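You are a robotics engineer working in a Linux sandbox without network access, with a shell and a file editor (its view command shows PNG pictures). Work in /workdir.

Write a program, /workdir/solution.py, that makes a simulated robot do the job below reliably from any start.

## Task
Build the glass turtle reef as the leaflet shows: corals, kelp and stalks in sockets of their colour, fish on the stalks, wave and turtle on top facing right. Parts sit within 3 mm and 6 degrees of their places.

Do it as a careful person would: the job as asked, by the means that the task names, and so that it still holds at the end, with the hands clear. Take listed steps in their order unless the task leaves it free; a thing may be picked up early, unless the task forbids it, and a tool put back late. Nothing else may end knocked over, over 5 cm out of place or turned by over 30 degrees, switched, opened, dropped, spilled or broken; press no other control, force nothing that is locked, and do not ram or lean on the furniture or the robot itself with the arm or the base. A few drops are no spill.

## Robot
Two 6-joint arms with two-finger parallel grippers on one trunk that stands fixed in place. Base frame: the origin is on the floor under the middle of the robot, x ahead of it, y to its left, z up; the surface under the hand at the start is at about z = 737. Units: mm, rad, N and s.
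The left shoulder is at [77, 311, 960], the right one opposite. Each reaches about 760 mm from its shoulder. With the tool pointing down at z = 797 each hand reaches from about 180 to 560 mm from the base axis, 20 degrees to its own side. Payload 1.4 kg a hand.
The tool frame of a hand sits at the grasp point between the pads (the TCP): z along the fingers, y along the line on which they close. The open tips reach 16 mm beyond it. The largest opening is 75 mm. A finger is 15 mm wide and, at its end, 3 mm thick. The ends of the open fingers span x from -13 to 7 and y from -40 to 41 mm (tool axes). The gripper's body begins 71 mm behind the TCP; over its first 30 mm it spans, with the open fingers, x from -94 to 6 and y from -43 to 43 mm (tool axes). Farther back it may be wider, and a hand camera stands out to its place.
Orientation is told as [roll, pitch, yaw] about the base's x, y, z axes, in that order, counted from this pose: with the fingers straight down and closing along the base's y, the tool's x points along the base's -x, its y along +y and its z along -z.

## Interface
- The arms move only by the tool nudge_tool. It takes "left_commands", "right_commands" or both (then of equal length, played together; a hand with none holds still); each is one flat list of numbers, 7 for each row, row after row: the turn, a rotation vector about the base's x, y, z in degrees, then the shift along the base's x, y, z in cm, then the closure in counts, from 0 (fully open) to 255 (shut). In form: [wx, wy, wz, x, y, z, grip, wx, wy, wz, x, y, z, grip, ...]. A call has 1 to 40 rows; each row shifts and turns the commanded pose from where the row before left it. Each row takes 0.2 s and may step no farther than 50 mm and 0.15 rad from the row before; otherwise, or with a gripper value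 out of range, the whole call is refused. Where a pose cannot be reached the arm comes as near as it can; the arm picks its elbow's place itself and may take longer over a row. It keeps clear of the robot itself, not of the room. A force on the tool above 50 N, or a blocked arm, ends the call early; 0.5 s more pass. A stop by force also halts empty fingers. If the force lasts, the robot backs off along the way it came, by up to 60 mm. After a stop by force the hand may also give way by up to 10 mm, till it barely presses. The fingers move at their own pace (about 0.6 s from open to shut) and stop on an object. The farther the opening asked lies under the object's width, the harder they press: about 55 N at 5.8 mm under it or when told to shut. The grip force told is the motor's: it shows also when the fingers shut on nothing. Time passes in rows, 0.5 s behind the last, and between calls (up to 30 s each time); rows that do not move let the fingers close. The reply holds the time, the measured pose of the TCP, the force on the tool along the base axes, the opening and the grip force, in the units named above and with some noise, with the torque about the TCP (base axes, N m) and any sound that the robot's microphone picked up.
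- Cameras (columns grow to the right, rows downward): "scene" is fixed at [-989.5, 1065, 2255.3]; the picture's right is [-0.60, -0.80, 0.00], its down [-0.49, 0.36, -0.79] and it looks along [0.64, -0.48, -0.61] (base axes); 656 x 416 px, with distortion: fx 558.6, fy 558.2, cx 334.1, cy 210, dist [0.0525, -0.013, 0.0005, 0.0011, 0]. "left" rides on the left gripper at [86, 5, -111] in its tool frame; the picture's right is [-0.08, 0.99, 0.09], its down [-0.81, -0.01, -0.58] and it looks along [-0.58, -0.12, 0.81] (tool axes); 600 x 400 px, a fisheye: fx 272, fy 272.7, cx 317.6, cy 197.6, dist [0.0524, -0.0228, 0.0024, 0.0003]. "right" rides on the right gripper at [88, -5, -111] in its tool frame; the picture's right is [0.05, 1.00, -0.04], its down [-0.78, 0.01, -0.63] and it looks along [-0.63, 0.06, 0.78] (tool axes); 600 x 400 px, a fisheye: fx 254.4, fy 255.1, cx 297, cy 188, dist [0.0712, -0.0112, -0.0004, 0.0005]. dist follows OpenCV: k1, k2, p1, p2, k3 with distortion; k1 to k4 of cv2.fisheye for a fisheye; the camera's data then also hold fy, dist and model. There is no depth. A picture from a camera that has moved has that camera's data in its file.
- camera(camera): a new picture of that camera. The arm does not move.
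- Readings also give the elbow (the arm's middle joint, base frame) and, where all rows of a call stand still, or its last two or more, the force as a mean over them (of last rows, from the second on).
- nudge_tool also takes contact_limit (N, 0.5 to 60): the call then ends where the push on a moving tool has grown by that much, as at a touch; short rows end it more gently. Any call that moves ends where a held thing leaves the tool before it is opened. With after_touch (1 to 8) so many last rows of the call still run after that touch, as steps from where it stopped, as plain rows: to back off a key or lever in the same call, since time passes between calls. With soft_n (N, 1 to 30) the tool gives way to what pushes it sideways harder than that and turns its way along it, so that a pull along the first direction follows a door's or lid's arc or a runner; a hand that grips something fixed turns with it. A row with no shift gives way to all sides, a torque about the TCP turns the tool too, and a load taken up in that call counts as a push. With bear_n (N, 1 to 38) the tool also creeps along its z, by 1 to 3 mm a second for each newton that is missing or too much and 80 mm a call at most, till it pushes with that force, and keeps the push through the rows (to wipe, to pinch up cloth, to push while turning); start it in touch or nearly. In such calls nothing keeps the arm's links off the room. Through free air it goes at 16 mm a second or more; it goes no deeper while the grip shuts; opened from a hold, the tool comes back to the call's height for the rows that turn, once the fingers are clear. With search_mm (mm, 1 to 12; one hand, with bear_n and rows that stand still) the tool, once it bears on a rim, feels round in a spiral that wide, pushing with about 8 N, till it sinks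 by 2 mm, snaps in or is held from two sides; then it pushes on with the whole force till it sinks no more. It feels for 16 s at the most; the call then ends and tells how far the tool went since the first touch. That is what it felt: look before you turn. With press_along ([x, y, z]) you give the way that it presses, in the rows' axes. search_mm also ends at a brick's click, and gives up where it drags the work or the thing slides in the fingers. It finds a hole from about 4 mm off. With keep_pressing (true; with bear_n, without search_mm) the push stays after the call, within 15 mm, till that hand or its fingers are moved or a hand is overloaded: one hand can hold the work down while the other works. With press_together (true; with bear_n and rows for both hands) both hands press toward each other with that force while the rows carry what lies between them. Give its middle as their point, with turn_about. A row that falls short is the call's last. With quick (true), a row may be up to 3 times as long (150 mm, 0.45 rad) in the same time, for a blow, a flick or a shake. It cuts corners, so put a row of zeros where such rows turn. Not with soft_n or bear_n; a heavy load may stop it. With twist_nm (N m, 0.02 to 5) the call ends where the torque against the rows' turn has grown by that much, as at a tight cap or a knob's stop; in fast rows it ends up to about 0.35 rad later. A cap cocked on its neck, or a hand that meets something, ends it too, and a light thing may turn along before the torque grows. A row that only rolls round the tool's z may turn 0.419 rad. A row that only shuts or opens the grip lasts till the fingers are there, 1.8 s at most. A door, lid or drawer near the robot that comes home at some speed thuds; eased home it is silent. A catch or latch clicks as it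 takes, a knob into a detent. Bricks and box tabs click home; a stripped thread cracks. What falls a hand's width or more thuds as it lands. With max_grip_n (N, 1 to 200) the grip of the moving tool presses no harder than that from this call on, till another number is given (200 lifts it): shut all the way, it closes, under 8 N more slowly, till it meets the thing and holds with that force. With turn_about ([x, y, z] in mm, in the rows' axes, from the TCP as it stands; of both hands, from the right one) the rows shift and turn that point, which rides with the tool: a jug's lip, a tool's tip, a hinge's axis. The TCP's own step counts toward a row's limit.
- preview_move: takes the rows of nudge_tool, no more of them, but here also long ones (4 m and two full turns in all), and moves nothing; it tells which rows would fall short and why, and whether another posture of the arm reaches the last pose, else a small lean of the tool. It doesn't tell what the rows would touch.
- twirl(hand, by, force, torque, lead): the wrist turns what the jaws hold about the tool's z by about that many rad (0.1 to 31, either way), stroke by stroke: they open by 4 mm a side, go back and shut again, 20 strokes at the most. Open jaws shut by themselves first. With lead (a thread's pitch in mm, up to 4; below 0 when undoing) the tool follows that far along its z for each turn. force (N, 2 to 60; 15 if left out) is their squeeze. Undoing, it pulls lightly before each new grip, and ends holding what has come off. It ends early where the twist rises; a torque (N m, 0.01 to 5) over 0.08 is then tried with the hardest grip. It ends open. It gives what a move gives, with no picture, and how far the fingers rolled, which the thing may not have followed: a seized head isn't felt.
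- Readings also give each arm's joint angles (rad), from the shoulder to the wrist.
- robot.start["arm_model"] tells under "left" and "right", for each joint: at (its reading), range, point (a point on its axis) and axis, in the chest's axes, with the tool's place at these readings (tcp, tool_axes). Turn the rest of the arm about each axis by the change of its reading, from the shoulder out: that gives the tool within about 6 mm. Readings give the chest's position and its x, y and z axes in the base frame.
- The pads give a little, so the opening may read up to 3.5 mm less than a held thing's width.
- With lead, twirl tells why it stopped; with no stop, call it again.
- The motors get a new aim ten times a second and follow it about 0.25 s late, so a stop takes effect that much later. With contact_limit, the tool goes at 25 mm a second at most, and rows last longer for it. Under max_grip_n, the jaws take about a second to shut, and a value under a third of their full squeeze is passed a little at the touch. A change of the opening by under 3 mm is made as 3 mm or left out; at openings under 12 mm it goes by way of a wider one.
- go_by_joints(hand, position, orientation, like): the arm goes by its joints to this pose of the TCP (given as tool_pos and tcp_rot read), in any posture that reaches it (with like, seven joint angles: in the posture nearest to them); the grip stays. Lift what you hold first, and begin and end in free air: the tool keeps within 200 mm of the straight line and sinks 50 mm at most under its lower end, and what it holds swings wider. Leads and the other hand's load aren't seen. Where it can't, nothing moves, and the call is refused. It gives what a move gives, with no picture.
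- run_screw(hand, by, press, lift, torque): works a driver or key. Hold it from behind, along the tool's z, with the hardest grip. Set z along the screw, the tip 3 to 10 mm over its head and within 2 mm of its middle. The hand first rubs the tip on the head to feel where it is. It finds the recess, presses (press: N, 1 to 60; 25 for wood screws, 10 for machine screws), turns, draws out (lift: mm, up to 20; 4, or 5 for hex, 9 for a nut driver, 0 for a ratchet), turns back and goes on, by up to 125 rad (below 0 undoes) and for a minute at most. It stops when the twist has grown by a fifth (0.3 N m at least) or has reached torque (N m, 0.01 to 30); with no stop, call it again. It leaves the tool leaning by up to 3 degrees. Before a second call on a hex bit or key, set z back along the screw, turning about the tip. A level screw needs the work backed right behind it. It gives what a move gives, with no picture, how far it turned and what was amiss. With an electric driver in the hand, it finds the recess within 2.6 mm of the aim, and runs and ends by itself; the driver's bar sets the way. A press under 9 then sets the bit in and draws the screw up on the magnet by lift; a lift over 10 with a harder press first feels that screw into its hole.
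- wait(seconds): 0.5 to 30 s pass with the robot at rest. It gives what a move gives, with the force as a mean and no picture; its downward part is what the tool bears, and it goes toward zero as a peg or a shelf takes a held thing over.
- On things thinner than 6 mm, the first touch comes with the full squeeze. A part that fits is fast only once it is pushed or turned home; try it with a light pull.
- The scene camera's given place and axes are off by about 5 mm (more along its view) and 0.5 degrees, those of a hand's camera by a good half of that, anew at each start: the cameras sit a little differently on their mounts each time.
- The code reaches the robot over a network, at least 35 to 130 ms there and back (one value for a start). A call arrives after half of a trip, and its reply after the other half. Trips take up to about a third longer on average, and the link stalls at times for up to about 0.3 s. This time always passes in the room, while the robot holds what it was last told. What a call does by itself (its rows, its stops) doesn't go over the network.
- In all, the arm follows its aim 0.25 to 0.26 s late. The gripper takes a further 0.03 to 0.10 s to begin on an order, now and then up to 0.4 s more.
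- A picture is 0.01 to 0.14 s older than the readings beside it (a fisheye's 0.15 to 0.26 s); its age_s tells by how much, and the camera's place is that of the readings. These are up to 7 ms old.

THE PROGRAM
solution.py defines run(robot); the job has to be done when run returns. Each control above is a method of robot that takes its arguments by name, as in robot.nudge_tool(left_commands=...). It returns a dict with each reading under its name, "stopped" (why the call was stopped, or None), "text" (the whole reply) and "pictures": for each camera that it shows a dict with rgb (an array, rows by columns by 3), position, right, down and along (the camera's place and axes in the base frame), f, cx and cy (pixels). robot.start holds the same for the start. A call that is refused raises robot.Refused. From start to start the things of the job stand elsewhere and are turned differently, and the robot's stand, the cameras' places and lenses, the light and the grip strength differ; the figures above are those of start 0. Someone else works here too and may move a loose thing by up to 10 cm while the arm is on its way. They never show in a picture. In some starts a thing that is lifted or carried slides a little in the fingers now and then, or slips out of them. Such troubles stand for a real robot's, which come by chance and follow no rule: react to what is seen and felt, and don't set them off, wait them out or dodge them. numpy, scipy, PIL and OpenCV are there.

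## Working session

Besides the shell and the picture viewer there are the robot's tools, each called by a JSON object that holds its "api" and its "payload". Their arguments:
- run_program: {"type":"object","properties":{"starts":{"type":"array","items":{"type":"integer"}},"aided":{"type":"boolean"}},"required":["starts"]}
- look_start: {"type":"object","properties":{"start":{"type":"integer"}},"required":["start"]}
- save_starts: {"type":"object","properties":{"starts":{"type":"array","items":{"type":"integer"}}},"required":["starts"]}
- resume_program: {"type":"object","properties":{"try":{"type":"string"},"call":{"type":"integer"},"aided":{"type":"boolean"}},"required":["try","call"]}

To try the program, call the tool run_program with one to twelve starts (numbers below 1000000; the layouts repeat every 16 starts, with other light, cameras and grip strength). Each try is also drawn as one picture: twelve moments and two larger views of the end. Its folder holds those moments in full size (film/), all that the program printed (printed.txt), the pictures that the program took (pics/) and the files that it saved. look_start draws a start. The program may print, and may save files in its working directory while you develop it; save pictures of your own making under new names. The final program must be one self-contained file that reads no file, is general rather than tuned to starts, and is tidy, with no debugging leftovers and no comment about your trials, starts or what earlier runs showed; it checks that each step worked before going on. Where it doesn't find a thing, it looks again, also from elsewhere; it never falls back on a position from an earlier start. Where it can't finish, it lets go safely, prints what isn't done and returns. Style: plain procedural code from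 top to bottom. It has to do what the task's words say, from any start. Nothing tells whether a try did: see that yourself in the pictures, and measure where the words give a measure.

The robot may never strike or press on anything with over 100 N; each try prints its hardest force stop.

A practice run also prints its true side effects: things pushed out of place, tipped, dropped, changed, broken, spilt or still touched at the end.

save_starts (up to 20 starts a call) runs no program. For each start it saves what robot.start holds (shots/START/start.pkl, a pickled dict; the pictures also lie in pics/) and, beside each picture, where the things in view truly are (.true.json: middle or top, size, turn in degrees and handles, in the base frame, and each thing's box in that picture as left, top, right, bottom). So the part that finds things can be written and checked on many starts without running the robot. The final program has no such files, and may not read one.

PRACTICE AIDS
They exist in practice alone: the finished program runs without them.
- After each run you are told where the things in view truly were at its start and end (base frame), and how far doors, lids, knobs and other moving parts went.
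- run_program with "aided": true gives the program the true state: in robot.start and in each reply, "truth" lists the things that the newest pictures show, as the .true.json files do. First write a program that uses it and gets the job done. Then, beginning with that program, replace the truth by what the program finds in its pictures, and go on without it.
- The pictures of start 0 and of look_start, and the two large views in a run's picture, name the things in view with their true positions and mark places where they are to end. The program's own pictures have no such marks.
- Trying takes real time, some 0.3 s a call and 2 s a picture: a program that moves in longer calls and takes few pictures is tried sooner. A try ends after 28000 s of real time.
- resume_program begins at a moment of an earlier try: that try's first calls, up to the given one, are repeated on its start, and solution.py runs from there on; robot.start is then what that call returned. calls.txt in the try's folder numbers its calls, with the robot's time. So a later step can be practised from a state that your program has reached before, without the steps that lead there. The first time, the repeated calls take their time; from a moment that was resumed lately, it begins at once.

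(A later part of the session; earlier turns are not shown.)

```bash
cd /workdir && cat src/z_run.py src/j_handle.py
```

```text
# ---------------------------------------------------------------- the job

STEPS = leaflet()
SETBACKS = 5
MOST_SHIFT, MOST_TURN = 3.0, np.radians(6)
MOST_LEAN = 2.2  # a stalk that leans farther toward its fish's tail creeps over


def entry_of(step):
    """Where the foot of this step's part enters."""
    return pose(STEPS[step][1][:3, :3], STEPS[step][1][:3, 3] * size())


def steps_left():
    return [step for step in range(len(STEPS)) if all(thing["goal"] != step for thing in JOB["things"])]


def misfit(thing, entry):
    """How far a thing is from sitting in this entry, in tolerances."""
    if thing["pose"] is None or thing["hand"]:
        return np.inf
    miss = difference(thing["pose"], sunk(thing, entry))
    angle = np.arccos(min(thing["pose"][2, 2], 1)) if thing["kind"] in PEGS else np.linalg.norm(miss[:3])
    lean = -miss[3:] @ entry[:3, 0] if on_stalk(thing) else 0
    return max(np.linalg.norm(miss[3:]) / MOST_SHIFT, angle / MOST_TURN, lean / MOST_LEAN)


def make_move(thing, entry, move):
    """Makes the next move of a plan, and notes the tool's pose if it fails, so that the next plan tries another."""
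    hand = move.get("hand", thing["hand"])
    tool = move.get("place", thing["pose"]) @ (move["grip"] if "grip" in move else inverse(thing["seat"]))
    if "place" in move:
        done = pass_over(thing, move) if "grip" in move else put(hand, thing, move["place"])
    elif on_stalk(thing) and misfit(thing, entry) < 3.2:
        done = take(hand, thing, move["grip"], move["width"])
        if done:
            views = measure_held(hand, thing, middle_of(thing))
            done = stand_upright(hand, thing, sunk(thing, entry), [view["hand"] for view in views] or [hand])
    else:
        done = take(hand, thing, move["grip"], move["width"]) and lift(hand, thing)
    if not done:
        note("FAILED", thing["kind"], hand)  # DEV
        thing["misses"] += 1
        JOB["failures"].append((hand, tool))


def bring(things, entry, may_clear=True):
    """Works till one of these like things is seen to sit in the entry. Gives that thing, or None."""
    before = steps_left()
    for attempt in range(24):
        if not find_lost() or steps_left() != before:
            break
        best = min(things, key=lambda thing: misfit(thing, entry))
        if misfit(best, entry) < min(0.72 + 0.025 * attempt, 1):
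            return best
        choice = [thing for thing in things if thing["hand"] or np.linalg.norm((thing["pose"] - entry)[:3, 3]) < 20] or things
        cost, move, thing = min((next_move(thing, entry) + (thing,) for thing in choice), key=lambda plan: plan[0])
        note("PLAN", JOB.get("step"), thing["kind"], "%.1f" % cost, thing["pose"][:3, 3], move and [move.get("hand"), move.get("width"), move.get("final"), move["place"][:3, 3] if "place" in move else ""])  # DEV
        checkpoint()  # DEV
        if thing["vague"] and not thing["hand"]:
            inspect(thing)
        elif np.isfinite(cost) and not (thing["hand"] and thing["misses"] > 5):
            make_move(thing, entry, move)
        elif thing["hand"]:
            set_down(thing["hand"], entry)
        elif may_clear and clear_round(thing, entry):
            continue
        elif move:
            make_move(thing, entry, move)
        else:
            inspect(choice[attempt % len(choice)])
            if attempt > 2:
                break
    return None


def clear_round(thing, entry):
    """Brings a loose part that keeps the hands from this thing to a stand. True if that worked."""
    loose = [other for other in known_things(thing) if other["goal"] is None]
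    for other in sorted(loose, key=lambda other: np.linalg.norm(middle_of(other) - middle_of(thing)))[:3]:
        where = other["pose"]
        for stand in sorted(stands_for(other), key=lambda stand: -np.linalg.norm(stand[:3, 3] - middle_of(thing)))[:2]:
            other["pose"] = sunk(other, stand)
            helps = np.isfinite(next_move(thing, entry)[0])
            other["pose"] = where
            if helps and np.isfinite(next_move(other, stand)[0]):
                return bring([other], stand, False) is not None
    return False


def build_in(step):
    """Does one step of the leaflet. True if its part then sits in its place."""
    JOB["step"] = step  # DEV
    for hand in HANDS:
        if ARM[hand]["held"] and ARM[hand]["held"]["kind"] != STEPS[step][0]:
            set_down(hand)
    spare = [thing for thing in JOB["things"] if thing["kind"] == STEPS[step][0] and thing["goal"] is None]
    thing = bring(spare, entry_of(step))
    if thing:
        thing["goal"] = step
    note("STEP", step, thing is not None)  # DEV
    return thing is not None


def check_reef():
    """Looks at the reef from all round; a part that no longer sits in its place counts as not built in.

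    A fish or a turtle in its place vouches for the stalk or the wave under it.
    """
    views, vouched = [], []
    for hand, side in zip(HANDS, (1, -1)):
        park(other_hand(hand))
        views += look_at(hand, (-20, 20 * side, 90), 200, slope=0.7)
        for fish in filter(on_stalk, known_things()):
            if fish["pose"][1, 3] * side > -20:
                views += look_at(hand, middle_of(fish), 170, views[-1:], fish, 0.6)
    for thing in known_things()[::-1]:
        step = thing["goal"]
        if views and step not in vouched and confirm(thing, views) and misfit(thing, entry_of(step)) > 0.8:
            inspect(thing)
            thing["goal"] = step if misfit(thing, entry_of(step)) < 1 else None
        bearer = bearer_at(entry_of(step), thing)
        if bearer and thing["goal"] is not None:
            vouched.append(bearer["goal"])
    return not steps_left()


def run(robot):
    begin(robot)
    try:
        views = find_board()
        if not views:
            print("Not done: the kit's board was not found.")
            return
        views = look_round(views)
        learn_colours(views)
        find_things(views)
        for _ in range(SETBACKS):
            while steps_left() and build_in(steps_left()[0]):
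                pass
            if not steps_left() and check_reef():
                break
        for hand in HANDS:
            set_down(hand)
            park(hand)
    except robot.Refused as refusal:
        print("The robot refused a move:", refusal)
    missing = [STEPS[step][0] for step in steps_left()]
    print("Not done, or not seen in place: " + ", ".join(missing) if missing else "The reef is built.")
    note("END", missing)  # DEV


# ---------------------------------------------------------------- taking and setting down

HOVER = 12.0
# For each part: how many taps seek its opening, their spacing, and the circles in which it is stirred if it sticks.
SEEKING = dict(dict.fromkeys(PEGS, (5, 1.0, (2.5, 4))), fish=(7, 0.5, ()), wave=(8, 0.6, (1.5, 2)), turtle=(7, 0.55, (2, 3)))


def go_near(hand, tool, way, may_park=True):
    goal, room = motor_joints(hand, shifted(tool, way))
    return room > -0.01 and travel(hand, goal, may_park=may_park)


def draw_back(hand):
    """Opens the fingers a little and draws the hand back along them."""
    thing, ARM[hand]["held"] = ARM[hand]["held"], None
    if thing:
        thing["hand"] = None
    if ARM[hand]["grip"] == counts(0):
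        grip(hand, max(opening(hand) + SPREAD, 17))
    glide(hand, shifted(tool_now(hand), -BACK_OFF * tool_now(hand)[:3, 2]), 7, 3)


def take(hand, thing, hold, width):
    """Takes a thing from where it rests, or from the other hand. True if this hand then holds it."""
    giver, tool = thing["hand"], thing["pose"] @ hold
    way = -BACK_OFF * tool[:3, 2]
    ARM[hand]["grip"] = counts(width + SPREAD)
    if not go_near(hand, tool, way, not giver) or thing["pose"] is None or not (confirm(thing, [look(hand)]) or giver):
        return False
    change, tool = difference(thing["pose"] @ hold, tool), thing["pose"] @ hold
    if (np.linalg.norm(change[3:]) > 8 or np.linalg.norm(change[:3]) > 0.25
            or not in_reach(hand, line(ARM[hand]["command"], motor_pose(hand, tool), 12))):
        return False
    if np.linalg.norm(change[3:]) > 2 or np.linalg.norm(change[:3]) > 0.08:
        glide(hand, shifted(tool, way), rest=0)
    spot = apply(tool, PAD)
    if not (glide(hand, tool, 6, contact_limit=20) and settle(hand, tool, spot, 1.0) < 3 and thing["hand"] == giver):
        draw_back(hand)
        thing["vague"] = True
        return False
    grip(hand, 0, max_grip_n=15)
    note("TAKE", thing["kind"], hand, "gap %.1f of %.1f" % (opening(hand), width), "lean %.0f" % np.degrees(np.arccos(min(1, -tool[2, 2]))), apply(hold, PAD))  # DEV
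    if abs(opening(hand) - width) > (5 if thing["kind"] == "wave" else 3.5) or thing["pose"] is None:
        grip(hand, max(opening(hand), width) + SPREAD)
        draw_back(hand)
        thing["vague"] = True
        return False
    seat = inverse(tool_now(hand)) @ thing["pose"]
    seat[1, 3] -= apply(inverse(tool_now(hand)), spot)[1]
    if giver:
        ARM[giver]["held"] = None
    thing.update(hand=hand, seat=seat, width=opening(hand), goal=None, misses=0)
    ARM[hand]["held"] = thing
    grip(hand, 0, max_grip_n=40)
    if giver:
        draw_back(giver)
    return thing["hand"] == hand


def lift(hand, thing):
    """Raises a thing; one that lies at or under the edge of the robot's platform is first drawn away from there."""
    for _ in range(9):
        if thing["hand"] and np.vstack(hulls_of(thing, inverse(board_from_base()) @ thing["pose"]))[:, 0].min() < PLATFORM[-1, 0] + 10:
            play(hand, [shifted(ARM[hand]["command"], (5, 0, 1))], 0)
    start = ARM[hand]["command"]
    free = shifted(start, EZ * (DEPTHS[thing["kind"]] + 5))
    play(hand, line(start, free, 4) + line(free, shifted(start, EZ * 32), 10))
    return thing["hand"] == hand


def measure_held(hand, thing, spot):
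    """Finds how the thing sits in the fingers, with both hands' cameras. Gives the pictures if that worked."""
    views, wave, least = [look(hand)], thing["kind"] == "wave", LEAST_SHARE[thing["kind"]]
    for last in (False, True):
        views += look_at(other_hand(hand), spot, 170 if wave else 120, views, thing, 0.5)
        if thing["hand"] != hand:
            return []
        pads, fits, slide = tool_now(hand) @ pose(None, PAD), [], np.clip(abs(opening(hand) - thing["width"]), 2, 8)
        spreads = [0.06, 0.035 if thing["kind"] == "fish" else 0.08, 0.05, slide, 0.6, slide]
        for swing in (0, 0.25, -0.25, 0.5, -0.5, 0.8, -0.8):
            if not fits or last and fits[0][2] < least + 0.07:
                guess = swung(pads[:3, 3], pads[:3, 1] * swing) @ thing["pose"]
                fits.append(fit_thing(thing, guess, views, doubt_about(guess, pads, spreads)))
        place, doubt, share = max(fits, key=lambda fit: fit[2] + 0.08 * (fit is fits[0]))
        note("HELD" if last or share > least and doubt[3, 3] + doubt[4, 4] < 1 and not (wave or thing["misses"]) else "held", thing["kind"], len(views), "share %.2f" % share, "sd %.1f" % np.sqrt(doubt[3, 3] + doubt[4, 4]), difference(place, thing["pose"]) * [57, 57, 57, 1, 1, 1])  # DEV
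        if share > least and (last or doubt[3, 3] + doubt[4, 4] < 1 and not (wave or thing["misses"])):
            thing.update(pose=place, seat=inverse(tool_now(hand)) @ place, width=opening(hand))
            return views
    return []


def steer(hand, thing, spot):
    """Brings a held thing's foot down to a spot in short steps, each of which makes up for the joints' friction.

    False if something keeps it from there.
    """
    for k in range(9):
        if thing["hand"] != hand:
            return False
        miss = spot - thing["pose"][:3, 3]
        if -0.7 < miss[2] < 1.2 and np.linalg.norm(miss[:2]) < 0.45 + 0.05 * k:
            return True
        step = np.r_[np.clip(0.7 * miss[:2], -2, 2), max(miss[2], -1.5) * (not 0 < miss[2] < 1.2)]
        play(hand, [shifted(ARM[hand]["command"], step @ board_from_base(hand)[:3, :3])], 0)
    return thing["hand"] == hand and np.linalg.norm(spot - thing["pose"][:3, 3]) < 5


def lower(hand, thing, entry):
    """Lowers a held thing step by step, stirring it where it sticks, till something bears it."""
    arm, stirs, floor = ARM[hand], list(SEEKING[thing["kind"]][2]), sunk(thing, entry)[2, 3]
    sag, load = arm["command"][2, 3] - read_pose(hand)[2, 3], JOB["reading"][hand + "_wrist_force"][2]
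    while thing["hand"] == hand and thing["pose"][2, 3] > floor - 4:
        aim, height = arm["command"], thing["pose"][2, 3]
        push, force = read_pose(hand)[2, 3] + sag - aim[2, 3], JOB["reading"][hand + "_wrist_force"][2] - load
        if push < 7 and force < 4.5:
            path = line(aim, shifted(aim, -EZ * np.clip(9 - push, 2, 4.5 if floor + 4 < height < entry[2, 3] - 2 else 3)), 1.8)
        elif stirs and floor + 2 < height < entry[2, 3] + (-1.5 if thing["kind"] == "wave" else 3):
            radius = stirs.pop(0)
            path = [shifted(aim, radius * turn(EZ * k * np.pi / 3)[0]) for k in range(7)] + [aim]
        else:
            break
        if not play(hand, path):
            break


def feel_in(hand, thing, entry):
    """Taps the thing's foot round the opening till it goes in, and pushes it on. True if it went in."""
    (taps, pitch, _), arm, depth = SEEKING[thing["kind"]], ARM[hand], DEPTHS[thing["kind"]] * size()
    first = JOB["random"].uniform(0, 2 * np.pi)
    glide(hand, shifted(entry, 6.5 * EZ) @ inverse(thing["seat"]), 3)
    for k in range(taps):
        if not steer(hand, thing, entry[:3, 3] + pitch * np.sqrt(k) * turn(EZ * (first + 2.4 * k))[0] + 1.5 * EZ):
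            break
        at = thing["hand"] and thing["pose"][:3, 3] - entry[:3, 3]  # DEV
        above = arm["command"]
        lower(hand, thing, entry)
        if thing["hand"] != hand:
            return False
        note("TAP", thing["kind"], k, at, thing["pose"][:3, 3] - entry[:3, 3], JOB["reading"][hand + "_wrist_force"])  # DEV
        if 0.6 * depth < entry[2, 3] - thing["pose"][2, 3] < depth + 4:
            return True
        play(hand, line(arm["command"], shifted(above, 8 * EZ), 4) + [shifted(above, 5 * EZ), shifted(above, 3 * EZ)])
    play(hand, line(arm["command"], shifted(read_pose(hand), HOVER * EZ), 10))
    return False


def put(hand, thing, place):
    """Sets a held thing into a socket, on a stalk or on a stand. True if it is seen to sit there."""
    entry = shifted(place, EZ * DEPTHS[thing["kind"]] * size())
    before = thing["seat"]
    if not go_near(hand, entry @ inverse(before), EZ * HOVER) or thing["hand"] != hand:
        return False
    views = measure_held(hand, thing, entry[:3, 3] + EZ * (HOVER + 40 * (thing["kind"] == "wave")))
    change = difference(inverse(thing["seat"]), inverse(before))
    if not views or np.linalg.norm(change[3:]) > 5 or np.linalg.norm(change[:3]) > 0.15:
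        return False
    bearer, watchers = bearer_at(entry, thing), sorted({view["hand"] for view in views})
    if bearer and not confirm(bearer, views) or not feel_in(hand, thing, entry_on(bearer, entry) if bearer else entry):
        return False
    if bearer and thing["kind"] == "fish":
        return stand_upright(hand, thing, place, watchers)
    play(hand, [read_pose(hand)])
    if thing["hand"] != hand:
        return False
    draw_back(hand)
    thing["pose"] = place
    return confirm(thing, [look(watcher) for watcher in watchers])


def stand_upright(hand, thing, place, watchers):
    """Lets go of a fish on its stalk. True if it is seen there afterwards.

    A fish is tail-heavy and tips its loose stalk. Rocking it forward first slides the stalk's foot back against
    the socket's wall, which then props it.
    """
    for angle in (0.12, 0.003):
        aim = swung(np.r_[place[:2, 3], STALK_PIVOT], place[:3, 1] * angle) @ place @ pose(turn(EY * 0.01))
        glide(hand, shifted(aim @ inverse(thing["seat"]), 1.5 * EZ), 1.5)
        settle(hand, aim @ inverse(thing["seat"]), aim[:3, 3], 0.8)
    views = [look(watcher) for watcher in watchers]
    if thing["hand"] == hand and confirm(thing, views):
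        settle(hand, aim @ inverse(thing["seat"]), aim[:3, 3], 0.6)
    note("UPRIGHT", thing["pose"] is not None and difference(thing["pose"], place) * [57, 57, 57, 1, 1, 1])  # DEV
    draw_back(hand)
    return thing["pose"] is not None and confirm(thing, [look(watcher) for watcher in watchers])


def entry_on(bearer, entry):
    """Where a fish goes on this stalk, or the turtle into this wave."""
    if bearer["kind"] == "wave":
        return bearer["pose"] @ pose(None, SADDLE * size())
    return pose(entry[:3, :3], apply(bearer["pose"], EZ * STALK_LENGTH * size()))


def bearer_at(entry, thing):
    """The stalk or the wave on which a thing is to sit, if any."""
    kind = dict(fish="stalk", turtle="wave").get(thing["kind"])
    return next((other for other in known_things() if other["kind"] == kind
                 and np.linalg.norm(other["pose"][:2, 3] - entry[:2, 3]) < 10), None)


def pass_over(thing, move):
    """Holds a thing out to the other hand, which takes it."""
    giver = thing["hand"]
    if go_near(giver, move["place"] @ inverse(thing["seat"]), 0 * EZ) and thing["hand"] == giver:
        return measure_held(giver, thing, middle_of(thing)) and take(move["hand"], thing, move["grip"], move["width"])
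    return False


def set_down(hand, entry=None):
    """Lays what a hand holds on the mat, if it can in a place from which there is a way to the entry."""
    for _ in range(3):
        thing = ARM[hand]["held"]
        if not thing:
            break
        maps, h, options = obstacles(thing), HANDS.index(hand), []
        for place in patches_for(thing):
            costs, tools = rate(thing, place, inverse(thing["seat"])[None], np.array([opening(hand)]), maps, loose=True)
            options += [(costs[h, 0], tools[h, 0], place)] * int(np.isfinite(costs[h, 0]))
        options.sort(key=lambda option: option[0])
        useful = (option for option in options[:15] if entry is None or np.isfinite(cost_from(thing, option[2], entry)))
        tool = next(useful, options[0])[1] if options else None
        if options and go_near(hand, tool, 20 * EZ) and thing["hand"] == hand:
            glide(hand, tool, 2, contact_limit=8)
            draw_back(hand)
            lose(thing)
```

```bash
cd /workdir && cat src/h_survey.py src/i_grip.py
```

```text
# ---------------------------------------------------------------- the first look round


def find_board():
    """Raises both hands and looks from there until each has seen the board."""
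    refit()
    for hand, side in zip(HANDS, (1, -1)):
        ARM[hand]["grip"] = counts(20)
        for _ in range(6):
            if joints_now(hand)[1] < -0.45:
                any(play(hand, [shifted(ARM[hand]["command"], (18, 0, rise))], 0) for rise in (30, 14, 5, 0))
        lookout = np.array([-0.3 * side, 0.15, 1.55, 1.1, 0, 0.1 * side])
        play(hand, arm_chain(hand, joint_path(hand, [joints_now(hand), lookout]))[-1], 3)
    views = {}
    for change in ((0, 0, 0, 0, 0, 0), (0.2, 0.1, -0.2, 0, 0, 0.3), (-0.15, -0.1, 0, 0.2, 0, -0.3)):
        for hand, side in zip(HANDS, (1, -1)):
            if hand not in views or not views[hand]["located"]:
                goal = joints_now(hand) + np.array(change) * (side, 1, 1, 1, side, side)
                if any(change):
                    play(hand, arm_chain(hand, joint_path(hand, [joints_now(hand), goal]))[-1], 3)
                views[hand] = look(hand)
    return [view for view in views.values() if view["located"]]


def look_round(views):
    """Each hand looks at its rack and at the front of the mat from several sides."""
    for hand, side in zip(HANDS, (1, -1)):
        park(other_hand(hand))
        own = []
        for spot, gap in (((0, 200 * side, 20), 60), ((-40, 200 * side, 20), 25), ((0, 0, 20), 45),
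                          ((-170, 80 + 40 * side, 20), 15), ((-170, 20 + 60 * side, 20), 35)):
            ARM[hand]["grip"] = counts(gap)
            own += look_at(hand, spot, 270, own[-1:])
        if own:
            seat_camera(hand, own)
        views += [view for view in own if view["located"]]
    for view in views:
        view["camera"] = pose(view["camera"][:3, :3], view["camera"][:3, 3] * size() / view["size"])
    return views


def find_on_stand(thing, views):
    """The pose of a fish or the turtle if it sits on one of its stands or, once it was lost, on the reef; or None."""
    stands = dict(fish=FISH_STANDS + EZ * DEPTHS["fish"], turtle=[TURTLE_STAND]).get(thing["kind"], [])
    seats, doubt = [(stand, [-90]) for stand in stands], np.diag([0.01, 0.01, 0.3, 1, 1, 0.3]) ** 2
    if seats and thing["spot"] is not None:
        seats += [(entry[:3, 3], range(0, 360, 30)) for kind, entry in leaflet() if kind == thing["kind"]]
    for entry, yaws in seats:
        foot = (entry - EZ * DEPTHS[thing["kind"]]) * size()
        if all(np.linalg.norm(other["pose"][:3, 3] - foot) > 15 for other in known_things()):
            fits = (fit_thing(thing, pose(turn(EZ * np.radians(yaw)), foot), views, doubt) for yaw in yaws)
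            place, _, share = max(fits, key=lambda fit: fit[2])
            note("home", thing["kind"], "%.2f" % share, place[:3, 3])  # DEV
            if share > 0.5:
                return place
    return None


def find_things(views):
    """Looks for each missing part where the kit keeps it, and else all over the table."""
    find_pegs(views)
    for thing in JOB["things"][::-1]:
        if thing["pose"] is None:
            thing["pose"] = find_on_stand(thing, views)
        if thing["pose"] is None:
            thing.update(pose=search_thing(thing, views)[0], vague=True)


def inspect(thing):
    """Looks at a thing closely from three sides."""
    spot, views = middle_of(thing), []
    for hand in 3 * (nearer_hand(spot), other_hand(nearer_hand(spot))):
        if len(views) < 3:
            views += look_at(hand, spot, 170 if thing["kind"] in ("wave", "turtle") else 130, views, thing)
    thing["vague"] = False
    share = confirm(thing, views) if views else 0
    if 0 < share < 0.75 and not in_hole(thing):
        known = thing["pose"]
        place, its_share = search_thing(thing, views)
        thing["pose"] = place if its_share > share + 0.08 else known
    if share:
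        thing["pose"] = at_rest(thing, thing["pose"])


def find_lost():
    """Looks again for every thing whose place is not known: where it was last seen, then all round."""
    for attempt in range(4):
        lost = [thing for thing in JOB["things"] if thing["pose"] is None]
        if not lost:
            break
        views = []
        for hand in HANDS:
            if ARM[hand]["held"]:
                park(hand)
        if attempt == 0 and lost[0]["spot"] is not None:
            spot = np.r_[lost[0]["spot"][:2], 20]
            for hand in 2 * (nearer_hand(spot), other_hand(nearer_hand(spot))):
                views += look_at(hand, spot, 230, views, slope=1.1)
        find_things(views or look_round([]))
    return all(thing["pose"] is not None for thing in JOB["things"])


# ---------------------------------------------------------------- choosing a grip
# A handle is a place where a part can be pinched: its middle, the line on which the fingers close,
# its width, and what speaks against it. A grip is the tool's pose on a handle, in the part's frame.

HANDLES = dict(
    anemone=[((0, 0, 31), EY, 20.2, 0)], brain=[((0, 0, 27), EY, 22.2, 0)], staghorn=[((0, 0, 30), EY, 18.4, 0)],
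    sponge=[((0, 0, 26), EY, 16.4, 0)], kelp=[((0, 0, 33), EY, 15, 0), ((0, 0, 48), EY, 15, 0.5)],
    stalk=[((0, 0, 32), EY, 7.2, 0), ((0, 0, 50), EY, 7.2, 0.3)],
    fish=[((0, 0, 14), EY, 14.5, 0), ((-2.3, 0, 16), EX, 33.5, 2.5), ((0, 0, 2), EY, 14.2, 3), ((0, 0, 1), EX, 14.2, 3)],
    wave=[((3.75, 0, 107), EX, 21.2, 0), ((3.75, 0, 110), EX, 21.2, 0.5), ((3.75, 0, 107), EY, 18.7, 0.2),
          ((3.75, 0, 110), EY, 18.7, 0.7), ((0, 0, 16), EX, 22.8, 1), ((0, 0, 13), EX, 22.8, 2.5),
          ((0, 0, 16), EY, 26, 3), ((0, 0, 14), EY, 26, 3.5), ((0, 0, 6), EX, 9, 1), ((0, 0, 6), EY, 15, 1),
          ((-13, 7, 60), EX, 20, 2), ((-13, -7, 60), EX, 20, 2), ((-9, 0, 81), EY, 47, 2.5), ((30, 0, 82), EZ, 31, 8),
          ((3.75, 0, 109), (0.75, 0.66, 0), 28, 4), ((3.75, 0, 109), (-0.75, 0.66, 0), 28, 4)],
    turtle=[((-2, 0, 22), EY, 35, 0), ((7, 0, 23), EX, 60, 2.5), ((0, 0, 3), EY, 7.2, 3), ((0, 0, 3), EX, 10.4, 3)])
PAD = np.array([-1.2, 0.0, 7.5])
SPREAD = 10.0
TIGHTNESS = np.array([np.inf, 6, 3, 1.2, 0.4, 0])
DETOUR = 4.0
AIR_LEVEL = 165.0


def spun(thing, grips):
    """Each grip at all the turns that make no difference to the part."""
    spins = np.arange(24 if thing["kind"] in PEGS else 1)[:, None] * np.pi / 12
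    return pose(turn(EZ * spins)) @ grips[:, None]


@lru_cache(32)
def free_grips(kind, scale):
    """The grips on a kind of part in which the open hand does not touch it: pose, width and cost."""
    rows, peg = [], kind in PEGS
    hulls = [ConvexHull(piece["hull"] * scale) for piece in SHAPES[kind]]
    for middle, across, width, cost in HANDLES[kind]:
        points, frame = hand_skin(width * scale + SPREAD - 4), turn(unit(np.cross(EY, across)) * np.arccos(across[1]))
        for flip in (0,) if peg else (0, np.pi):
            for lean in np.radians(np.arange(-90, 90.1, 7.5) if peg else np.arange(-180, 180, 15)):
                axes = frame @ tool_axes(flip, lean)
                hold = pose(axes, np.array(middle) * scale - axes @ PAD)
                cloud, gap = apply(hold, points), 2.0
                for hull in hulls:
                    near = cloud[((cloud > hull.min_bound - 2) & (cloud < hull.max_bound + 2)).all(1)]
                    gap = (near @ hull.equations[:, :3].T + hull.equations[:, 3]).max(1).min(initial=gap)
                if gap > 0:
                    rows.append((hold, width * scale, cost + 0.6 * abs(np.sin(2 * lean)) + 0.5 * (2 - gap)))
    return rows


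def grips_of(thing):
    """A part's grips, their widths and their costs. If it is held, the last is the grip that it is held by."""
    rows = free_grips(thing["kind"], round(size(), 2))
    if thing["hand"]:
        rows = rows + [(inverse(thing["seat"]), opening(thing["hand"]), 0)]
    return tuple(np.array(column) for column in zip(*rows))


def rate(thing, place, grips, widths, maps, loose=False):
    """For each hand and grip on the thing at this place, what speaks against it, and the tool's best pose."""
    tools = place @ spun(thing, grips)
    aloft = middle_of(thing, place)[2] > AIR_LEVEL
    costs, poses = np.full((2,) + tools.shape[:2], np.inf), np.array([tools, tools])
    for h, hand in enumerate(HANDS):
        q, room = motor_joints(hand, np.array([tools, shifted(tools, -BACK_OFF * tools[..., :3, 2]),
                                               shifted(tools, EZ * 30)]))
        q, room = q[0], room.min(0)
        for width in np.unique(widths):
            some = (room > 0.01) & (widths == width)[:, None]
            if not some.any():
                continue
            cloud, rise = arm_skin(hand, q[some], hand_skin(width + SPREAD, CAMERA_SWEEP)), np.zeros(some.sum())
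            if loose:
                most = np.clip(apply(tools[some], [PAD])[:, 0, 2] - cloud[..., 2].min(1) - 2, 0, 7)
                rise = np.clip((height_at(maps[0], cloud) + 0.8 - cloud[..., 2]).max(1), 0, most)
                cloud[..., 2] += rise[:, None]
            costs[h][some] = (TIGHTNESS[clearance(maps, cloud, 25 if aloft else 0.7)] + 0.2 * rise
                              + 100 * np.maximum(0.2 - room[some], 0) ** 2 + (not aloft) * 2 * tools[some, 2, 1] ** 2)
            poses[h][some, 2, 3] += rise
        for failed in (tool for who, tool in JOB["failures"] if who == hand):
            costs[h] += 2 * np.exp(-(((tools - failed) / (0.5, 0.5, 0.5, 20)) ** 2).sum((2, 3)))
    return costs.min(2), np.take_along_axis(poses, costs.argmin(2)[..., None, None, None], 2)[:, :, 0]


def sunk(thing, entry):
    return shifted(entry, -EZ * DEPTHS[thing["kind"]] * size())


def stands_for(thing):
    """The free holes and stands of the kit that take this part."""
    if thing["kind"] in PEGS:
        entries = [(np.r_[hole, RACK_TOP], 0) for hole in RACK_HOLES]
    elif thing["kind"] == "fish":
        entries = [(stand + EZ * DEPTHS["fish"], yaw) for stand in FISH_STANDS for yaw in range(0, 360, 45)]
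    else:
        entries = [(WAVE_STAND if thing["kind"] == "wave" else TURTLE_STAND, yaw) for yaw in (-90, 90)]
    heights = obstacles(thing)[-1]
    return [pose(turn(EZ * np.radians(yaw)), place * size()) for place, yaw in entries
            if height_at(heights, place * size()) < place[2] * size() + 1]


def patches_for(thing):
    """Poses in which a held thing, tilted as it is, touches a free patch of the mat."""
    heights, places = obstacles(thing)[-1], []
    for x, y, yaw in JOB["random"].uniform((MAT[0], MAT[2], -np.pi), (MAT[1], MAT[3], np.pi), (500, 3)):
        place = pose(turn(EZ * yaw) @ thing["pose"][:3, :3], (x, y, 0))
        corners = np.vstack(hulls_of(thing, place))
        if (abs(height_at(heights, corners)) < 1).all():
            places.append(shifted(place, -EZ * corners[:, 2].min()))
    return places


def air_poses(thing):
    """Poses in the air between the arms, in which a part may go from hand to hand."""
    random = np.random.default_rng(0)
    middles = apply(board_from_base(), random.uniform((270, -90, 0), (420, 90, 0), (90, 3)))
    middles[:, 2] = AIR_LEVEL + random.uniform(5, 110, 90)
    axes = Rotation.random(90, random).as_matrix()
    return pose(axes, middles - axes @ middle_of(thing, np.eye(4)))


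def pair_costs(grips, widths):
    """What speaks against two hands taking each two of the grips at once; inf if they would touch."""
    reaches = (apply(hold, hand_skin(width + SPREAD)) @ BALL.T for hold, width in zip(grips, widths))
    spans = np.array([(reach.min(0), reach.max(0)) for reach in reaches])
    gaps = np.array([(spans[:, 0] - high).max(1) for high in spans[:, 1]])
    crossed = (abs(grips[:, :3, 1] @ grips[:, :3, 1].T) < 0.3) & (np.maximum.outer(widths, widths) > 30)
    gaps = np.maximum(gaps, gaps.T) + 10 * crossed
    return np.where(gaps > 4, 8 / np.maximum(gaps, 4), np.inf)


def next_move(thing, entry):
    """The first move of the cheapest way to get a thing into its place, by way of stands or the other hand if need be.

    Gives its cost, the hand that takes the thing next and the tool's pose for that, or the place to bring it to.
    If there is no way, the move is the easiest one that picks the thing up.
    """
    grips, widths, own = grips_of(thing)
    maps = obstacles(thing)
    if thing["hand"]:
        reached, tools = np.full((2, len(grips)), np.inf), None
        reached[HANDS.index(thing["hand"]), -1] = 0
    else:
        reached, tools = rate(thing, thing["pose"], grips, widths, maps, loose=True)
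    reached = reached + own
    last, last_tools = rate(thing, sunk(thing, entry), grips, widths, maps)
    first = np.empty((2, len(grips)), object)
    for h, g in np.argwhere(np.isfinite(reached)):
        first[h, g] = (dict(place=last_tools[h, g] @ thing["seat"], final=True) if thing["hand"] else
                       dict(hand=HANDS[h], grip=inverse(thing["pose"]) @ tools[h, g], width=widths[g]))
    if (reached + last).min() > reached.min() + last.min() + DETOUR + 1:
        stops = [sunk(thing, stand) for stand in stands_for(thing)]
        stops += [] if thing["kind"] in PEGS else list(air_poses(thing))
        pairs = None if thing["kind"] in PEGS else pair_costs(grips, widths)
        rated = [rate(thing, stop, grips, widths, maps) for stop in stops]
        for _ in range(3):
            before, moves = reached.copy(), first.copy()
            for stop, (costs, poses) in zip(stops, rated):
                aloft = middle_of(thing, stop)[2] > AIR_LEVEL
                arrivals = before + costs
                for h, g in np.argwhere(np.isfinite(arrivals) & (aloft | (arrivals == arrivals.min()))):
                    onward = arrivals[h, g] + DETOUR + costs + own
                    if aloft:
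                        onward[h], onward[1 - h] = np.inf, onward[1 - h] + pairs[g]
                    for k, j in np.argwhere(onward < reached):
                        reached[k, j], first[k, j] = onward[k, j], moves[h, g]
                        if moves[h, g].get("final"):
                            first[k, j] = dict(place=poses[h, g] @ thing["seat"])
                            if aloft:
                                first[k, j].update(hand=HANDS[k], grip=grips[j], width=widths[j])
    total = reached + last
    return total.min(), first.flat[(total if np.isfinite(total.min()) else reached).argmin()]


def cost_from(thing, place, entry):
    """The cost of getting a thing into the entry if it rested in this place."""
    now = dict(thing)
    thing.update(pose=place, hand=None)
    cost = next_move(thing, entry)[0]
    thing.update(now)
    return cost
```

```bash
cd /workdir && dev/evr runs/027_start173 1615 1910 | cut -c1-200 | head -90
```

```text
== runs/027_start173grep: runs/runs/027_start173/notes.txt: No such file or directory
```

```bash
cd /workdir && cat dev/evr; dev/evr 027_start173 1615 2010 | cut -c1-200 | head -90; cat src/b_kit.py
```

```text
#!/bin/bash
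# events of a run between two calls
echo "== $1"; W=${W:-130} dev/ev runs/$1 | awk -F'[][]' -v a=$2 -v b=$3 '$2>=a && $2<=b' | grep -v -E "FAILED|STEP" | sed -E "s/, None|None, |, ''|share //g; s/([0-9]\.[0-9][0-9])[0-9]+/\1/g"
== 027_start173
[1618] CONFIRM fish 2 0.88 [0.77 -0.91 -0.42 -0.61 -0.14 -0.52]
[1618] PLAN 18 wave 15.3 [-211.57 117.3 -0.13] ['right', 31.93]
[1628] CONFIRM wave 3 0.57 [-0.04 3.17 -1.16 -0.3 0.33 -1.42]
[1628] search wave [-224.05 62.2 19.17] 0.52 [-211.87 117.59 -1.77] up [-0.21 -0.95 0.21] x [0.98 -0.21 0.03]
[1628] PLAN 18 wave 15.4 [-211.87 117.63 -1.55] ['right', 31.93]
[1633] CONFIRM wave 1 0.57 [0.19 0.11 0.26 -0. -0.02 -0.11]
[1639] TAKE wave right gap 32.4 of 31.9 lean 12 [30.9 0. 84.46]
[1649] PLAN 18 wave 6.8 [-171.15 116.12 32.38] ['left', 19.26, ([79.96, 5.7 , 283.19])]
[1651] move right 17 at [-115.08 28.74 104.34] lag [125.18 -56.6 152.] 57.0 F [-1.9, -2.3, -0.4] gap 0.0 44.4 stopped in row 4 (ri
[1651] DROPPED wave [-171.15 116.12 32.38]
[1664] search wave [-227.1 51.9 23.88] 0.27 [-240.72 -23.11 31.17] up [0.05 0.99 -0.14] x [-0.75 -0.05 -0.66]
[1694] search wave [-223.5 50.05 27.33] 0.38 [-223.02 125.95 33.43] up [-0.14 -0.99 -0.07] x [-0.28 0.11 -0.95]
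[1694] PLAN 18 wave inf [-223.02 125.95 33.43] None
[1703] CONFIRM wave 3 0.24 [2.56 -3.18 2.29 -4.1 2.53 -0.05]
[1706] CONFIRM wave 4 0.24 [2.19 -1. 1.26 -3.45 1.18 -2.16]
[1722] search wave [-222.05 58.85 32.2] 0.26 [-259.8 111.98 70.35] up [0.44 -0.75 -0.49] x [-0.89 -0.32 -0.32]
[1750] search wave [-217.7 55.3 32.72] 0.30 [-259.94 14.03 -3.81] up [0.6 0.57 0.57] x [-0.12 -0.64 0.76]
[1778] search wave [-219. 55.55 30.92] 0.25 [-279.6 65.64 99.54] up [0.65 -0.1 -0.75] x [-0.53 -0.77 -0.36]
[1807] search wave [-217.05 56.15 32.35] 0.27 [-278.46 71.55 99.95] up [0.68 -0.16 -0.71] x [-0.73 -0.26 -0.64]
[1819] search wave [-225.25 46.3 15.18] 0.29 [-251.05 58.16 -59.21] up [0.26 -0.08 0.96] x [-0.59 0.78 0.22]
[1848] search wave [-219.9 55. 28.75] 0.34 [-241.32 115.69 3.52] up [0.26 -0.89 0.37] x [-0.52 -0.45 -0.73]
[1877] search wave [-219.7 53.3 29.35] 0.30 [-271.71 3.09 7.9] up [0.66 0.7 0.27] x [-0.25 -0.14 0.96]
[1905] search wave [-218.15 52.2 31.52] 0.31 [-254.34 77.67 87.78] up [0.37 -0.33 -0.87] x [-0.93 -0.22 -0.31]
[1905] search wave [-102.55 105.15 115.87] 0.35 [-172.24 103.36 162.43] up [0.92 0.28 -0.27] x [-0.15 -0.37 -0.92]
[1918] search wave [-222.7 52. 22.9] 0.24 [-290.68 32.51 -25.33] up [0.8 0.26 0.54] x [-0.59 0.17 0.79]
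[1947] search wave [-217.8 58.4 34.38] 0.26 [-261.06 70.74 89.94] up [0.45 -0.2 -0.87] x [-0.86 -0.34 -0.37]
[1978] search wave [-220.5 51.4 27.4] 0.27 [-255.92 80.28 89.26] up [0.38 -0.37 -0.85] x [-0.89 -0.38 -0.24]
[2006] search wave [-219.55 55.6 31.75] 0.25 [-233.63 64.38 84.12] up [0. -0.17 -0.99] x [-1. 0. -0.]


# ---------------------------------------------------------------- the kit
# Board frame: origin on the mat under the middle between the racks, x away from the robot, y to its left.
# These are the kit's proportions; its size and place are measured at each start.

COLOURS = dict(mat=(81, 80, 80), table=(168, 165, 162), wood=(188, 142, 96), sand=(226, 214, 188),
               label=(212, 203, 178), hole=(60, 45, 30), gold=(150, 102, 36), teal=(72, 178, 170),
               orange=(222, 130, 76), green=(78, 147, 66), purple=(145, 87, 172), pink=(222, 118, 164),
               yellow=(230, 205, 82))
SOCKETS = np.array([
    (67.30, 0.83), (63.37, 32.97), (51.00, 63.77), (28.33, 87.49), (-3.67, 93.43),
    (-31.61, 76.34), (-48.42, 48.64), (-56.41, 16.35), (-56.29, -17.18), (-48.15, -49.25),
    (-31.16, -76.80), (-3.15, -93.54), (28.86, -87.22), (51.25, -63.17), (63.54, -32.33)])
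RINGS = "teal orange green purple teal orange pink yellow yellow pink purple teal orange green purple".split()
RACK_HOLES = np.array([(x, y) for x in (-66.0, 0.0, 66.0) for y in (-265, -215, -165, 165, 215, 265)])
RACK_TOP, BASE_TOP, TABLE_TOP = 17.1, 19.6, -9.5
RACK_ENTRIES, SOCKET_ENTRIES = np.insert(RACK_HOLES, 2, RACK_TOP, 1), np.insert(SOCKETS, 2, BASE_TOP, 1)
MAT = (-197.8, 103.9, -292.4, 292.6)
RACKS = [(-80.9, 81.6, 150.0, 280.4), (-80.9, 81.6, -280.4, -150.0)]
MOUND_SLOT = np.array([5.0, 0.0, 40.2])
WAVE_STAND = np.array([-146.05, 80.25, 18.9])
TURTLE_STAND = np.array([-146.0, -70.6, 18.9])
FISH_STANDS = np.array([(-136.3, y, 7.4) for y in (250.3, 179.2, -189.8)])
LEAFLET_FOOT, LEAFLET_HEIGHT = 108.0, 240.0
BASE_RADII = np.array([77.3, 109.5])
CLEATS = [(-79.3, 0.0, 180.0), (-57.5, 81.5, 145.0), (5.0, 115.5, 90.0), (67.5, 81.5, 35.0),
          (-57.5, -81.5, -145.0), (5.0, -115.5, -90.0), (67.5, -81.5, -35.0)]
CLEAT_SIZE = (5.5, 11.3, 7.5)


def board_edges():
    """Points on the board's sharp edges: place, outward direction, inner and outer colour, strictness."""
    rows = []

    def oval(middle, radii, count, inner, outer, strict):
        for a in np.arange(count) * 2 * np.pi / count:
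            way = np.array([np.cos(a), np.sin(a)])
            rows.append(np.r_[middle + np.r_[way * radii, 0], unit(way / radii), 0,
                              COLOURS[inner], COLOURS[outer], strict])

    def frame(middle, half, gap, inner, outer, strict, yaw=0.0):
        axes = turn(EZ * np.radians(yaw)).T
        for k in (0, 1):
            count = max(2, round(2 * half[1 - k] / gap) - 1)
            for side in (-1, 1):
                for along in np.linspace(-1, 1, count + 2)[1:-1]:
                    rows.append(np.r_[middle + axes[k] * side * half[k] + axes[1 - k] * along * half[1 - k],
                                      axes[k] * side, COLOURS[inner], COLOURS[outer], strict])

    def slab(box, z, *look):
        frame(np.array([sum(box[:2]) / 2, sum(box[2:]) / 2, z]), ((box[1] - box[0]) / 2, (box[3] - box[2]) / 2), *look)

    for place, colour in zip(SOCKETS, RINGS):
        oval(np.r_[place, BASE_TOP], 10.66, 20, colour, "sand", 0.8)
    oval(np.r_[MOUND_SLOT[:2], BASE_TOP], BASE_RADII, 64, "sand", "mat", 0.1)
    for rack in RACKS:
        slab(rack, RACK_TOP, 6, "wood", "mat", 0.2)
    slab(MAT, 0, 9, "mat", "table", 0.2)
    slab((-195.5, -180.0, 198.1, 284.1), 0, 6, "label", "mat", 0.7)
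    slab((-43.9, -34.5, -13.3, 13.3), BASE_TOP, 4, "gold", "sand", 0.7)
    frame(WAVE_STAND, (18.8, 17.1), 5, "wood", "mat", 0.2)
    frame(WAVE_STAND, (7.85, 5.0), 3, "hole", "wood", 0.2)
    frame(MOUND_SLOT, (7.57, 4.71), 3, "hole", "sand", 0.6)
    return np.array(rows)


EDGES = board_edges()
```

```bash
cd /workdir && grep -n -E "^\[(163[3-9]|164[0-9]|165[0-3])\]" runs/027_start173/notes.txt | cut -c1-330; ls runs/027_start173; ls runs/027_start173/film
```

```text
1971:[1633] look right 81/154  [ 0.16 -0.03  0.03  0.11  0.82 -0.04] 
1972:[1633] CONFIRM wave 1 share 0.57 [ 0.19  0.11  0.26 -0.   -0.02 -0.11]
1973:[1635]  move right 9 at [-199.45   30.94   27.86] lag [-1.12  1.54 -3.51] 0.7 F [0.2, 0.6, 1.4] gap 41.6 0.0  
1974:[1636]  move right 2 at [-199.37   30.9    24.97] lag [-1.25  2.39 -3.1 ] 0.7 F [-0.5, -1.3, 0.5] gap 41.6 0.1  
1975:[1637]  move right 2 at [-199.72   31.1    24.22] lag [-1.2   3.16 -2.98] 0.6 F [-0.4, -0.6, 0.1] gap 41.6 0.0  
1976:[1638]  move right 2 at [-199.99   32.97   23.42] lag [-1.46  2.4  -2.16] 0.6 F [-0.3, -2.4, 0.3] gap 41.6 0.1  
1977:[1639]  move right 3 at [-199.43   33.68   23.3 ] lag [-2.16  1.8  -2.06] 0.5 F [-0.2, 0.5, 1.6] gap 32.4 15.4  
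1978:[1639] TAKE wave right gap 32.4 of 31.9 lean 12 [30.9   0.   84.46]
1979:[1640]  move right 3 at [-199.47   33.6    23.3 ] lag [-2.16  1.9  -2.06] 0.5 F [-0.3, 0.7, 1.8] gap 32.1 38.6  
1980:[1641]  move right 1 at [-197.71   32.61   23.53] lag [ 0.34  3.   -1.26] 0.5 F [-1.9, -0.2, -1.0] gap 32.1 38.4  
1981:[1642]  move right 1 at [-194.82   31.16   23.84] lag [ 2.54  4.1  -0.56] 1.3 F [-5.3, -2.7, -2.0] gap 32.1 38.0  
1982:[1643]  move right 1 at [-193.14   29.32   26.32] lag [ 5.64  5.9  -1.96] 2.1 F [-5.2, -2.5, -3.6] gap 32.1 38.4  
1983:[1644]  move right 1 at [-191.72   27.9    28.78] lag [ 9.04  7.3  -3.36] 2.9 F [-6.5, -2.4, -2.9] gap 32.1 38.8  
1984:[1645]  move right 1 at [-190.4    27.26   30.51] lag [12.64  7.9  -4.06] 3.8 F [-7.8, -3.9, -2.2] gap 32.1 38.5  
1985:[1646]  move right 1 at [-188.76   25.98   31.27] lag [15.84  9.1  -3.76] 4.8 F [-9.5, -3.2, -3.2] gap 32.1 38.2  
1986:[1647]  move right 1 at [-187.08   24.04   34.05] lag [18.94 11.   -5.46] 5.7 F [-10.7, -1.9, -4.0] gap 32.1 38.9  
1987:[1648]  move right 1 at [-168.55   29.63   34.26] lag [ 5.54  3.8  -4.66] 2.1 F [-0.1, -1.5, 3.8] gap 32.1 38.2  
1988:[1649]  move right 9 at [-158.49   30.96   58.21] lag [-4.56  2.    3.34] 1.3 F [-0.3, -0.4, -4.4] gap 32.1 38.7  
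1989:[1649] PLAN 18 wave 6.8 [-171.15  116.12   32.38] ['left', 19.261, None, array([ 79.96,   5.7 , 283.19])]
1990:[1650] route right 0 1.4 14 [5 5] [60. 60.]
1991:[1651]  move right 17 at [-115.08   28.74  104.34] lag [125.18 -56.6  152.  ] 57.0 F [-1.9, -2.3, -0.4] gap 0.0 44.4 stopped in row 4 (right hand): the held thing left the tool; the commanded pose is now the measured one 
1992:[1651] DROPPED wave [-171.15  116.12   32.38]
1993:[1651] FAILED wave left
1994:[1652] route left 3 3.6 36 [5 5] [60.   43.27]
1995:[1653]  move left 39 at [-298.4    76.88  160.28] lag [-0.83  0.87 -1.92] 0.9 F [0.2, 0.0, -0.2] gap 24.6 0.0  
calls.txt
ck
film
film.png
notes.txt
pics
printed.txt
rec.pkl
solution.py
00_0s.png
01_70s.png
02_156s.png
03_316s.png
04_610s.png
05_836s.png
06_1276s.png
07_1739s.png
08_2254s.png
09_2642s.png
10_3086s.png
11_3442s.png
```

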